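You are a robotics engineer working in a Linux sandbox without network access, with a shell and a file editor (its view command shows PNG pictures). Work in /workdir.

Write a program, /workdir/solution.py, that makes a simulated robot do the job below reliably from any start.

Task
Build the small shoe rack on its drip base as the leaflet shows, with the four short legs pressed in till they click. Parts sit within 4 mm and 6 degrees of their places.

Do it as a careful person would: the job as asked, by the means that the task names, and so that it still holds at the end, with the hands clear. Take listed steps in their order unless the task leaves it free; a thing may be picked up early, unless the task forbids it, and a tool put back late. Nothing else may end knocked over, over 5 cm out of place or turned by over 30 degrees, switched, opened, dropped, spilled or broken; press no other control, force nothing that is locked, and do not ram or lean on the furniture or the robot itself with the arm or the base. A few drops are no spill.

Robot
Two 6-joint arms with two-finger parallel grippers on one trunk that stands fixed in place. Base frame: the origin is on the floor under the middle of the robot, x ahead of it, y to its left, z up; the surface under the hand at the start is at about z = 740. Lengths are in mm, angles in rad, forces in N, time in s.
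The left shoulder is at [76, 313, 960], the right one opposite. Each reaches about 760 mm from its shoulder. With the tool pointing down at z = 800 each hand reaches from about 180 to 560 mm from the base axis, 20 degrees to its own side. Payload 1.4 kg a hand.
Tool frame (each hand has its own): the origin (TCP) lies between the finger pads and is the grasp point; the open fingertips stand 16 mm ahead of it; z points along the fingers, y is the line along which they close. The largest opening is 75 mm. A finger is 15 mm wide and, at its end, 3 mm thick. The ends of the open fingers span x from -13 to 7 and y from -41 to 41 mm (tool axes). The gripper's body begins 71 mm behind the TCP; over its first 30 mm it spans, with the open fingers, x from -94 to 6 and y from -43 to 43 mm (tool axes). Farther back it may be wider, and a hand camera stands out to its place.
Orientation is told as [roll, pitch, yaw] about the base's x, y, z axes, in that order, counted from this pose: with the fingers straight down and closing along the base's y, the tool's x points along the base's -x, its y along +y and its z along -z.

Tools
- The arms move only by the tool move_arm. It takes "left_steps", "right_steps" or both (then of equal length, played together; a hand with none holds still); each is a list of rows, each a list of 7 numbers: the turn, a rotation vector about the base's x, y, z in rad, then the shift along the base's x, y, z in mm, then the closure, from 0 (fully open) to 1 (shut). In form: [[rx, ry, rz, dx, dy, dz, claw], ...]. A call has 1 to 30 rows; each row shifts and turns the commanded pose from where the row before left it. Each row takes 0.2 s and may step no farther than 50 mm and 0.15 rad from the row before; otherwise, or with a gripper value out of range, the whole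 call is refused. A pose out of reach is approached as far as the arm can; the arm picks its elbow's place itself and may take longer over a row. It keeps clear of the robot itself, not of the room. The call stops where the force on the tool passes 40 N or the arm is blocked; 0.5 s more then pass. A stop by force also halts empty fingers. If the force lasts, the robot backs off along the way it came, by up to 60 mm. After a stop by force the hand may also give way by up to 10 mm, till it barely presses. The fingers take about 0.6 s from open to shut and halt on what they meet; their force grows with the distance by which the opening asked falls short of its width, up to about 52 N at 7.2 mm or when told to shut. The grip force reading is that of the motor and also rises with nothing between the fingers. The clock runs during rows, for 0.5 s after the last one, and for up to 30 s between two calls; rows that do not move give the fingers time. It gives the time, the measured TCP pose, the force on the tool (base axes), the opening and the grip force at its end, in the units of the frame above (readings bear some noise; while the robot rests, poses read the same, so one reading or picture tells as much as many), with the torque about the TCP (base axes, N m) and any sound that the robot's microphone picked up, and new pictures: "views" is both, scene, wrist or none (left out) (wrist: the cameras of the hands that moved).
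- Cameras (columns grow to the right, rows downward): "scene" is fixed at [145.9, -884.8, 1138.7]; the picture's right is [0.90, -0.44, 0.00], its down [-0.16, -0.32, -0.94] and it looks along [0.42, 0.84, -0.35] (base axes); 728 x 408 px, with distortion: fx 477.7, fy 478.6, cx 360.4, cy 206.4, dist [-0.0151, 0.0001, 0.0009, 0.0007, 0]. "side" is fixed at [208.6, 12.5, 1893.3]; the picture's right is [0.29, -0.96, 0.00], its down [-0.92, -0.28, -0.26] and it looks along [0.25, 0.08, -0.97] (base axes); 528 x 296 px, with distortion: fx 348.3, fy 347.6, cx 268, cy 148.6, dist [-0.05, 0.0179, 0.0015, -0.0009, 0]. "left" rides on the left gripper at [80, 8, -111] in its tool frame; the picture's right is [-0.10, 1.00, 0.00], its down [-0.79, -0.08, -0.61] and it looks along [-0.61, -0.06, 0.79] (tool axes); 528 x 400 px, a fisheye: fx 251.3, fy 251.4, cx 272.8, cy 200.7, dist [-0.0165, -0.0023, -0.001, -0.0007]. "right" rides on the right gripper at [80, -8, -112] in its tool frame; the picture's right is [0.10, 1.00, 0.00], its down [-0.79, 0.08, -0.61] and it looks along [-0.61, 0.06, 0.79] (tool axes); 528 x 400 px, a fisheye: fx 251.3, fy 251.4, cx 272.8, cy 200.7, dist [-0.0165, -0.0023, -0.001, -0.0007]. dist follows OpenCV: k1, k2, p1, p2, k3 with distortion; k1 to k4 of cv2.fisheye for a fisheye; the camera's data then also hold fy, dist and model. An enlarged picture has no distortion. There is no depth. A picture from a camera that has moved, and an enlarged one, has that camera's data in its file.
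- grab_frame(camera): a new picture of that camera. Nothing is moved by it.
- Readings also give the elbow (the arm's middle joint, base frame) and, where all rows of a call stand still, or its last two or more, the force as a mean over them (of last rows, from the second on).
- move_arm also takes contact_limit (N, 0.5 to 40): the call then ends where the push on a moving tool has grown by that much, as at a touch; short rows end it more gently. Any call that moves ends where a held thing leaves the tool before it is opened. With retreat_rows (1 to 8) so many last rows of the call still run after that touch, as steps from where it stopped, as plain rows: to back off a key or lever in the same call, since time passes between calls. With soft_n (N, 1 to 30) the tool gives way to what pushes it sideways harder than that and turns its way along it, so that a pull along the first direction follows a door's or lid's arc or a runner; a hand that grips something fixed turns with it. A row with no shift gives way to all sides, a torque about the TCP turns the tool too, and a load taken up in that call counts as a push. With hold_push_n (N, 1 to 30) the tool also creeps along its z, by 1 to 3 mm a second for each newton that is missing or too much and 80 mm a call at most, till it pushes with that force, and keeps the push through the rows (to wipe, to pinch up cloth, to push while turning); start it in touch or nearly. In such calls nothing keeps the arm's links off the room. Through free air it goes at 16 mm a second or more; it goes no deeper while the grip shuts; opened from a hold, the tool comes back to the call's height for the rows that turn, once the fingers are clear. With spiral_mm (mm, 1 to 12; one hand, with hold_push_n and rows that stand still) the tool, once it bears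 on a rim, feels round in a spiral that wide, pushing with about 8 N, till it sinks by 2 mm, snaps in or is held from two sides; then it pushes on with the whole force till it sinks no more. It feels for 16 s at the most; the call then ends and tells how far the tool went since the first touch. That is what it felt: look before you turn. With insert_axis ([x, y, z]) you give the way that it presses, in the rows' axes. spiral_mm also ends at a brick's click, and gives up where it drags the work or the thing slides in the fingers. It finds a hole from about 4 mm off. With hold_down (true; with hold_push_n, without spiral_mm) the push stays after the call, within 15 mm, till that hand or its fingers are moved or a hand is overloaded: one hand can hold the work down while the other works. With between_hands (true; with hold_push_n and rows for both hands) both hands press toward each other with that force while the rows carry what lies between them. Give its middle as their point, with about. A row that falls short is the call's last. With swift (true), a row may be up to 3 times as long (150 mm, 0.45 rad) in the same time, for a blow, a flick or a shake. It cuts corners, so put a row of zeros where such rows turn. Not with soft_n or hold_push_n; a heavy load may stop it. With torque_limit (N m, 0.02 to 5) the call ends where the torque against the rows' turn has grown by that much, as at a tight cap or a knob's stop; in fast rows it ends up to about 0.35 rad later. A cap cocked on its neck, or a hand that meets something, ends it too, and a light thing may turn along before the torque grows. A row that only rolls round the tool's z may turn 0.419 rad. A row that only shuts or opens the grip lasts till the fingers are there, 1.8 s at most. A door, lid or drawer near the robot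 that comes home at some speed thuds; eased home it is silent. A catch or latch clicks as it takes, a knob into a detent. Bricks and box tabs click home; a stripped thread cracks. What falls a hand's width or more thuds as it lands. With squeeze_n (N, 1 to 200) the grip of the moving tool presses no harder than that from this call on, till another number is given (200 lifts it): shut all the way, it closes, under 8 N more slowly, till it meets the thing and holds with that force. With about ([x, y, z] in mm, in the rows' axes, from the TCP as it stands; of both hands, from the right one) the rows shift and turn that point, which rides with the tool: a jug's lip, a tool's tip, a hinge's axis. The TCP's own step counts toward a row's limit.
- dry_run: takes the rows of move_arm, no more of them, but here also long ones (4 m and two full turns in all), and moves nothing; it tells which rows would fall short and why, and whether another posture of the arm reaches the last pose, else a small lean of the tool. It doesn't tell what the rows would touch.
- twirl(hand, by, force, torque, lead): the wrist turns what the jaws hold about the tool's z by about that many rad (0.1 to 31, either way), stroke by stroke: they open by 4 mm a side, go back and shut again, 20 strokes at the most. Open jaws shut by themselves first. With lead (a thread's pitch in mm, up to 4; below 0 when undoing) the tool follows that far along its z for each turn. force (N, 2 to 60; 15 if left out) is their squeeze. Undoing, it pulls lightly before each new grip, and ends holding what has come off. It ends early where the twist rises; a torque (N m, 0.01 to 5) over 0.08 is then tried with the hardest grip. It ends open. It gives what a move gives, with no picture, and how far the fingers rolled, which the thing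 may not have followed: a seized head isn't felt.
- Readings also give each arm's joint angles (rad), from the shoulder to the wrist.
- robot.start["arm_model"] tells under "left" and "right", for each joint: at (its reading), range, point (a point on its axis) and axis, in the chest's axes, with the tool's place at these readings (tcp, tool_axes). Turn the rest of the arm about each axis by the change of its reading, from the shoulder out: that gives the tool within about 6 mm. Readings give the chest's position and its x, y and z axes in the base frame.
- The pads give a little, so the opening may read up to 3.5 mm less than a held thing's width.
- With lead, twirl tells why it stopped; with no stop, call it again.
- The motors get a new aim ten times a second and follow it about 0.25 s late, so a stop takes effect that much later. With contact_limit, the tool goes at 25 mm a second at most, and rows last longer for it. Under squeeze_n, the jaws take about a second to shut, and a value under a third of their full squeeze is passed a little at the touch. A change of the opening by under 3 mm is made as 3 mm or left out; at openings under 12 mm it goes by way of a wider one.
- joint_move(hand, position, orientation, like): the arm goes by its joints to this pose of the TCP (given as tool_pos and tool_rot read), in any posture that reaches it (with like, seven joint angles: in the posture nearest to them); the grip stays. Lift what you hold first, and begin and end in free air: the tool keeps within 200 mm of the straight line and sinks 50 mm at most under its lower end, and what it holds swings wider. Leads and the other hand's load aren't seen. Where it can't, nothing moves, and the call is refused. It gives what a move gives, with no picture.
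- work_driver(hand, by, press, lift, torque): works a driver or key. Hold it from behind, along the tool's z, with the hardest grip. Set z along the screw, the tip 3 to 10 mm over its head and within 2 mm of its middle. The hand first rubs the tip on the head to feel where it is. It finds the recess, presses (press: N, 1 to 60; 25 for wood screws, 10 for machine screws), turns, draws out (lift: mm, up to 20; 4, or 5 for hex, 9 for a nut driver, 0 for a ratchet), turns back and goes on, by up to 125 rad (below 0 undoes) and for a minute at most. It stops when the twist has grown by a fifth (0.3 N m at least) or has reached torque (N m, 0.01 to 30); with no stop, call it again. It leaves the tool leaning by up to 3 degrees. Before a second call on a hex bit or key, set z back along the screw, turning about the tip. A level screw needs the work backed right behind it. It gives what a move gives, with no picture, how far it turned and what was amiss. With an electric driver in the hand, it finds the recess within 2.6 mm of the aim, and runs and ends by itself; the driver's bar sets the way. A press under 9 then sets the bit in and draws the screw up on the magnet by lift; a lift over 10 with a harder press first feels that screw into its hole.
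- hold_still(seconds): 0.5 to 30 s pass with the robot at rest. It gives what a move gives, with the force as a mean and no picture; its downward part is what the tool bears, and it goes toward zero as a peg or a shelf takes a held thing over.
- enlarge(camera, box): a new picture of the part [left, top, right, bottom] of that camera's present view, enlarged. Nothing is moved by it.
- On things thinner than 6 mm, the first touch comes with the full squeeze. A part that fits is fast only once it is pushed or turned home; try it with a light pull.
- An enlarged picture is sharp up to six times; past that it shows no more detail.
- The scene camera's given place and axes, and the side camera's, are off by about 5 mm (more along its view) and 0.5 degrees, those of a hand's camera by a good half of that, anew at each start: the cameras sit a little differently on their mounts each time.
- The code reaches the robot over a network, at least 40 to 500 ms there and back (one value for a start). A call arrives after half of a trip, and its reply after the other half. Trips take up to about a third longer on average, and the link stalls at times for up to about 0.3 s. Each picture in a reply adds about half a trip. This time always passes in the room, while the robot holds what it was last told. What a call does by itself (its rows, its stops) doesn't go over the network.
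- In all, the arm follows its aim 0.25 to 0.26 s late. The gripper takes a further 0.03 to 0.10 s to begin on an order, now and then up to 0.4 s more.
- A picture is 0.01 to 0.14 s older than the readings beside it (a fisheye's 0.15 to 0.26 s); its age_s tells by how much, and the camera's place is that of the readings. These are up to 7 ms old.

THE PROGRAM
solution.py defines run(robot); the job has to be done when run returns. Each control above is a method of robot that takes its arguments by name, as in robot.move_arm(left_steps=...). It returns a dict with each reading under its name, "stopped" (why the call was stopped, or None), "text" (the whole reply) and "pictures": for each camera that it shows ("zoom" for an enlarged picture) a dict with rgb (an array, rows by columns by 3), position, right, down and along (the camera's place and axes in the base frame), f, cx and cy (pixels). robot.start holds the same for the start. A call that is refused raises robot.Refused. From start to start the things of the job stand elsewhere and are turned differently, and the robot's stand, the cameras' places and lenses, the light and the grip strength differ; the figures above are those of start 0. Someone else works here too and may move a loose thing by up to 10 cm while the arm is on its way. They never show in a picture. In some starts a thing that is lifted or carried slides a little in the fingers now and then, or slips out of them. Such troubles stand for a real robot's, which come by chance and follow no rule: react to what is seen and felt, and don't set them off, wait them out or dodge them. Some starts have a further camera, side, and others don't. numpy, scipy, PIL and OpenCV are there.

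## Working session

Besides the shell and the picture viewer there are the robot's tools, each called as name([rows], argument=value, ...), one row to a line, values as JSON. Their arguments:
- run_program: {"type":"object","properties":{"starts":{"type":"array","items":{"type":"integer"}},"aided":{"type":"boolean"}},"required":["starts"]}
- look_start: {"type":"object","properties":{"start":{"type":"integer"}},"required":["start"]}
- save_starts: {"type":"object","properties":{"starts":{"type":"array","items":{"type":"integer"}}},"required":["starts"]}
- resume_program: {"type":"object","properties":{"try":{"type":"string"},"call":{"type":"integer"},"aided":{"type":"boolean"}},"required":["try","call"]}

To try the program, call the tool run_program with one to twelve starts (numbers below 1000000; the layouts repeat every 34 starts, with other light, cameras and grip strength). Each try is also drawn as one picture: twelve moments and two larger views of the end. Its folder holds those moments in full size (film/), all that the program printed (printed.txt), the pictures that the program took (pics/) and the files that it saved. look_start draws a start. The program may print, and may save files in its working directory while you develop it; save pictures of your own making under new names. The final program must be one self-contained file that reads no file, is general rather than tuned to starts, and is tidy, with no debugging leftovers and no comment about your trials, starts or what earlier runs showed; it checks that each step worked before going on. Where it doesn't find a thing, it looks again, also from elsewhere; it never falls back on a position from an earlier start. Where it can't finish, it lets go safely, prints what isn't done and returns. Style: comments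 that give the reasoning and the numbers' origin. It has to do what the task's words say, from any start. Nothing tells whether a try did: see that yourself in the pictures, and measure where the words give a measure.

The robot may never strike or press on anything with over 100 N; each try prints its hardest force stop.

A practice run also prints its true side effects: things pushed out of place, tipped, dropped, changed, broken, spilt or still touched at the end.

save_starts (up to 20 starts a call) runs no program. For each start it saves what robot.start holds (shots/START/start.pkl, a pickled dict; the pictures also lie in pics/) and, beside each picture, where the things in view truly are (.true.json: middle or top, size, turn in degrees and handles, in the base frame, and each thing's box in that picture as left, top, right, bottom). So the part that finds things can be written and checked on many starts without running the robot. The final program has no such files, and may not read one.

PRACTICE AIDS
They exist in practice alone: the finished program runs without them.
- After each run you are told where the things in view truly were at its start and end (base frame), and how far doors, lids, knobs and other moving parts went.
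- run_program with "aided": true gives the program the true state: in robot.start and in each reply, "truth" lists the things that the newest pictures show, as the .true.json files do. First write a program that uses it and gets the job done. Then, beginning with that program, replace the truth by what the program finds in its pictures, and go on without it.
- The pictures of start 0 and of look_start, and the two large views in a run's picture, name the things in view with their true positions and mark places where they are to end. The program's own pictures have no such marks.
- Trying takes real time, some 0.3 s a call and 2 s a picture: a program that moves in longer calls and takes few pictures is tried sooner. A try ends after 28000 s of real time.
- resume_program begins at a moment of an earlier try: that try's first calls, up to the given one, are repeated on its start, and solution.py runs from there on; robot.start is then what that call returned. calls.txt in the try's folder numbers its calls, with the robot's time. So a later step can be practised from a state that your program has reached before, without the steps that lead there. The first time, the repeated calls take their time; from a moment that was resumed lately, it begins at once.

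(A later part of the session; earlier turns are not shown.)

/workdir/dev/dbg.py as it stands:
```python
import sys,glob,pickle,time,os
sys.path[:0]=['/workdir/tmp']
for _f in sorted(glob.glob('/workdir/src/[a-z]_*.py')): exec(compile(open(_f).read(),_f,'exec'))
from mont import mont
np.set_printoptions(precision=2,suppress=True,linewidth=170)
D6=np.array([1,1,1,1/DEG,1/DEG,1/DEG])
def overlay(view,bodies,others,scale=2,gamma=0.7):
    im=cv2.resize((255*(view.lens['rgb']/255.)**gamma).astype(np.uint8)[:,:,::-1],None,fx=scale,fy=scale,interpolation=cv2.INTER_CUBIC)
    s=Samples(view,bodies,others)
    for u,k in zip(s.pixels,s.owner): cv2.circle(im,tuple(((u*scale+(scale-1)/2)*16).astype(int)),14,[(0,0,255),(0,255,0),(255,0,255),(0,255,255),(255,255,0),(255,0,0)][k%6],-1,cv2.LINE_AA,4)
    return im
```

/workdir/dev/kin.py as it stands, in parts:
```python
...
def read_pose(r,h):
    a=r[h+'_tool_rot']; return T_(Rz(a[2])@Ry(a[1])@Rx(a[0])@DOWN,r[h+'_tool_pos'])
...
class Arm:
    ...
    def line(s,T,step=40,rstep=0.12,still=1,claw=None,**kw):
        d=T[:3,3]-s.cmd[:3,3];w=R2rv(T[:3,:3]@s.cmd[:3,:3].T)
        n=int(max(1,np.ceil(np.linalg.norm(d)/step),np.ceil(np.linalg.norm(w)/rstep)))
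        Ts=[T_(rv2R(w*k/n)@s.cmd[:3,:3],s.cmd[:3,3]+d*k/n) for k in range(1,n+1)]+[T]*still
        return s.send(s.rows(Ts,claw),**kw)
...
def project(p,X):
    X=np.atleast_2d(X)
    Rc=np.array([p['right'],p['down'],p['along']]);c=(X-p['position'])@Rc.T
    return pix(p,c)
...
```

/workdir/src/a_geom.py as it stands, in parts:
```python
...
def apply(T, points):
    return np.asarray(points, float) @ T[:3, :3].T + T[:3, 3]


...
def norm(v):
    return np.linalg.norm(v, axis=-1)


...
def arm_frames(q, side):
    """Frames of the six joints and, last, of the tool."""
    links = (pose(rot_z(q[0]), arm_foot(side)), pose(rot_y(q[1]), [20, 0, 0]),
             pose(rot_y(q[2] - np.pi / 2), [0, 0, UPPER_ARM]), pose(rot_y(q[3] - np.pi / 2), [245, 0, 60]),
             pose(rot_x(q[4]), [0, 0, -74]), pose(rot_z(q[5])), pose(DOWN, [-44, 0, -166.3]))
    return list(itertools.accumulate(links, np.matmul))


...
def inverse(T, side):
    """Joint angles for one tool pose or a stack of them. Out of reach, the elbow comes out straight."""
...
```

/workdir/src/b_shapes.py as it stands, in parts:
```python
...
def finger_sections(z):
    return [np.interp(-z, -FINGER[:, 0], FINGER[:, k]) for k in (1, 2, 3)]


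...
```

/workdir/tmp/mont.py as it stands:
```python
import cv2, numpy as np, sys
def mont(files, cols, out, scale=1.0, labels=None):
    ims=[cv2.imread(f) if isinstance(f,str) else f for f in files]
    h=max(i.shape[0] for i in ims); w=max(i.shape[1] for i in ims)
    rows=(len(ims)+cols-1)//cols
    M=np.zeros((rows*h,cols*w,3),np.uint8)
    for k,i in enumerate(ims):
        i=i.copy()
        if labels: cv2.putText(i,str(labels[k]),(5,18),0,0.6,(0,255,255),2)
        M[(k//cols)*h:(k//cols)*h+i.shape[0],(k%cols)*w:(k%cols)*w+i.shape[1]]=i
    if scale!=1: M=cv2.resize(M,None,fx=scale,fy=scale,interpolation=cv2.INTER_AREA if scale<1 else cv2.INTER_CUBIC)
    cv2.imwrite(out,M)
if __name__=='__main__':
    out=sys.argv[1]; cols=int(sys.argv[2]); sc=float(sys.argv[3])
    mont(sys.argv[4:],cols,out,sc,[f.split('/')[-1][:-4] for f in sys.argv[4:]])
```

View /workdir/runs/010_start0/film.png

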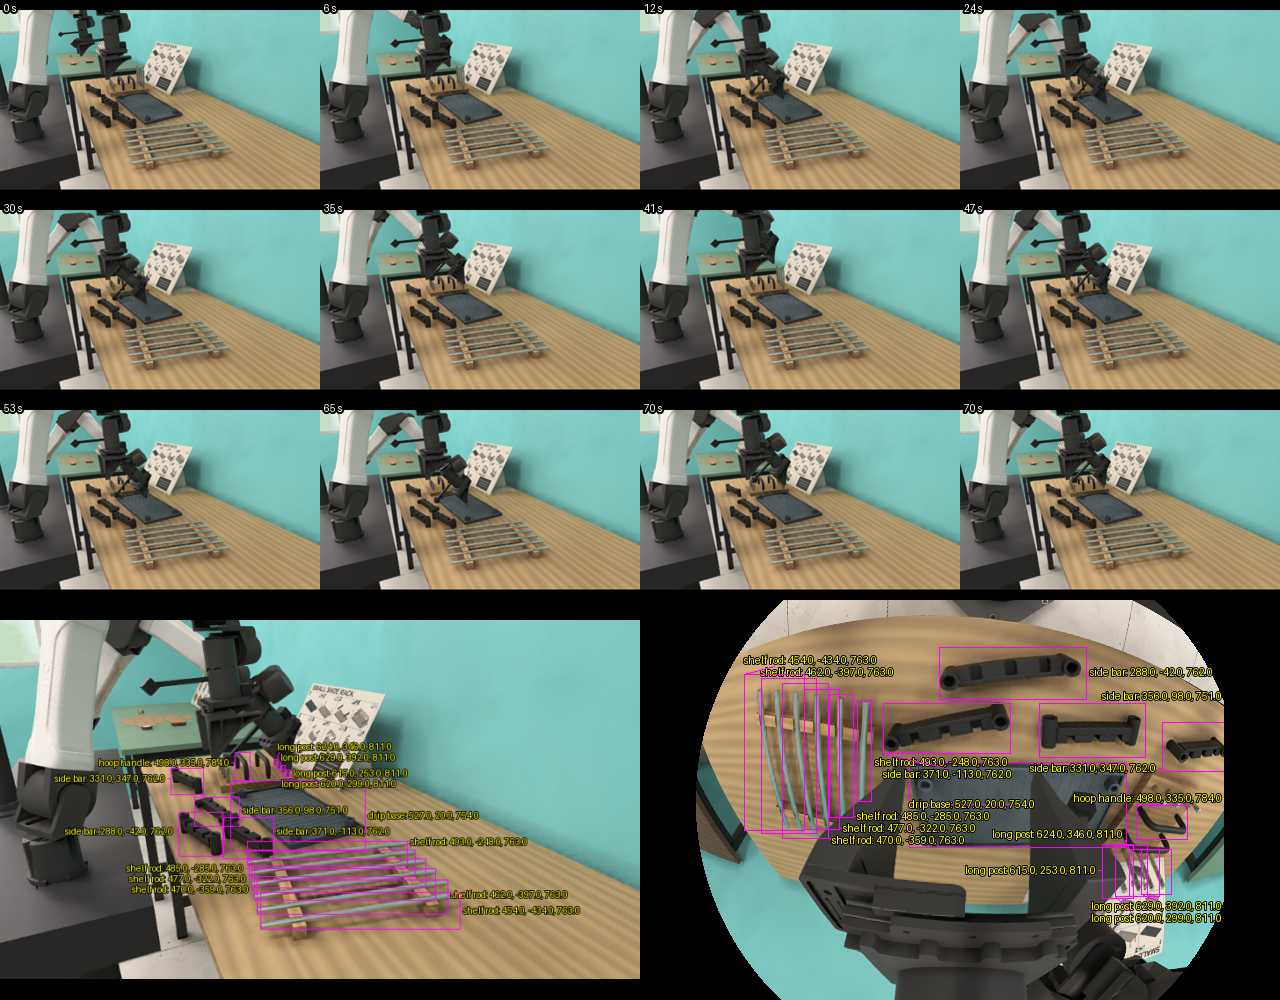

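```bash
cd /workdir && cat >> src/b_shapes.py <<'EOF'


def hand_balls(opening):
    """The fingers, the gripper's body, the camera and the roll motor as balls: x, y, z, radius."""
    balls = []
    for z in (13.5, 8, 2, -5, -13, -22, -33, -45, -56):
        back, front, thick = finger_sections(z)
        r = max(thick / 2, 3.0)
        for x in np.linspace(back + r, front - r, 2 if z > 0 else 3):
            balls += [[x, k * (opening + thick) / 2, z, r] for k in (-1, 1)]
    balls += [[x, y, -80, 19] for x in (-78, -44, -10) for y in (-32, 0, 32)]
    balls += [[-44, 0, -115, 38], [-44, 0, -155, 42], [-75, 0, -165, 36], [-10, 0, -165, 32]]
    balls += [[x, 0, -122, 8] for x in (10, 30, 50, 66)] + [[87, k * 5, -120, 18] for k in (-1, 1)]
    return np.array(balls, float)
EOF
cd dev && cat > t10.py <<'EOF'
from dbg import *
import kin
ims=[]
for s in (0,1,2,4,5,7,9,10):
    st=pickle.load(open(f'/workdir/shots/{s}/start.pkl','rb'));p=st['pictures']['scene']
    h='left' if p['position'][1]>0 else 'right';T=read_pose(st,h);B=hand_balls(75);F=arm_frames(inverse(T,h),h)
    W=np.r_[np.c_[apply(T,B[:,:3]),B[:,3]],[np.r_[F[3][:3,3],42]],[np.r_[apply(F[2],[170,0,60]),35]]]
    u=kin.project(p,W[:,:3]);d=norm(W[:,:3]-p['position']);k=4;c=u.mean(0)-[0,15]
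    M=np.array([[k,0,240-k*c[0]],[0,k,330-k*c[1]]]);im=cv2.warpAffine((255*(p['rgb'][:,:,::-1]/255)**.6).astype(np.uint8),M,(480,600),flags=cv2.INTER_CUBIC)
    for a,r in zip(u,W[:,3]*p['f']/d): cv2.circle(im,tuple((M@np.r_[a,1]).astype(int).tolist()),int(r*k),(0,0,255),1)
    ims.append(im)
mont(ims,4,'/workdir/tmp/a.png',.8)
EOF
python3 t10.py
```

```text
(no output)
```

View /workdir/tmp/a.png

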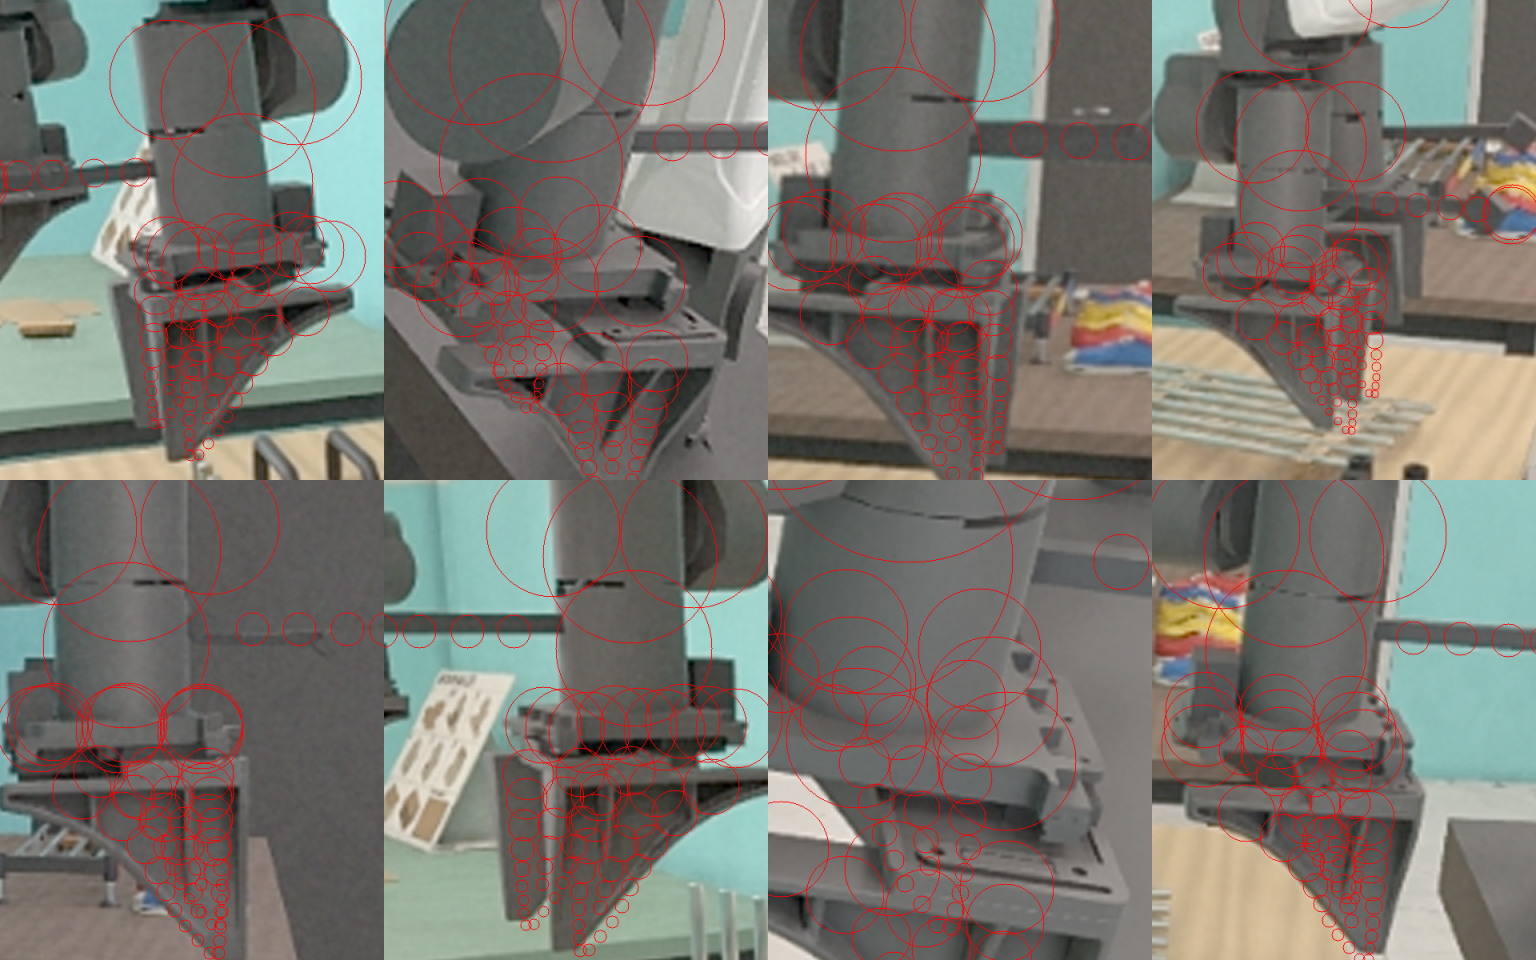

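```bash
cd /workdir/dev && cat > t11.py <<'EOF'
from t5 import *
import kin
ims=[];sc=.4
for s in (0,2,3,6,8,13,17,20,23,24,31,32):
    st=pickle.load(open(f'/workdir/shots/{s}/start.pkl','rb'));p=st['pictures']['side']
    X,Y=np.meshgrid(np.arange(1000,80,-1/sc),np.arange(750,-700,-1/sc),indexing='ij')
    u=kin.project(p,np.c_[X.ravel(),Y.ravel(),np.full(X.size,750)]).reshape(*X.shape,2).astype(np.float32)
    im=cv2.remap(p['rgb'][:,:,::-1].copy(),u,None,cv2.INTER_CUBIC)
    for x in range(200,1000,200): cv2.line(im,(0,int((1000-x)*sc)),(20,int((1000-x)*sc)),(0,0,255))
    ims.append(im)
mont(ims,3,'/workdir/tmp/a.png',1,labels=(0,2,3,6,8,13,17,20,23,24,31,32))
EOF
python3 t11.py
```

```text
(no output)
```

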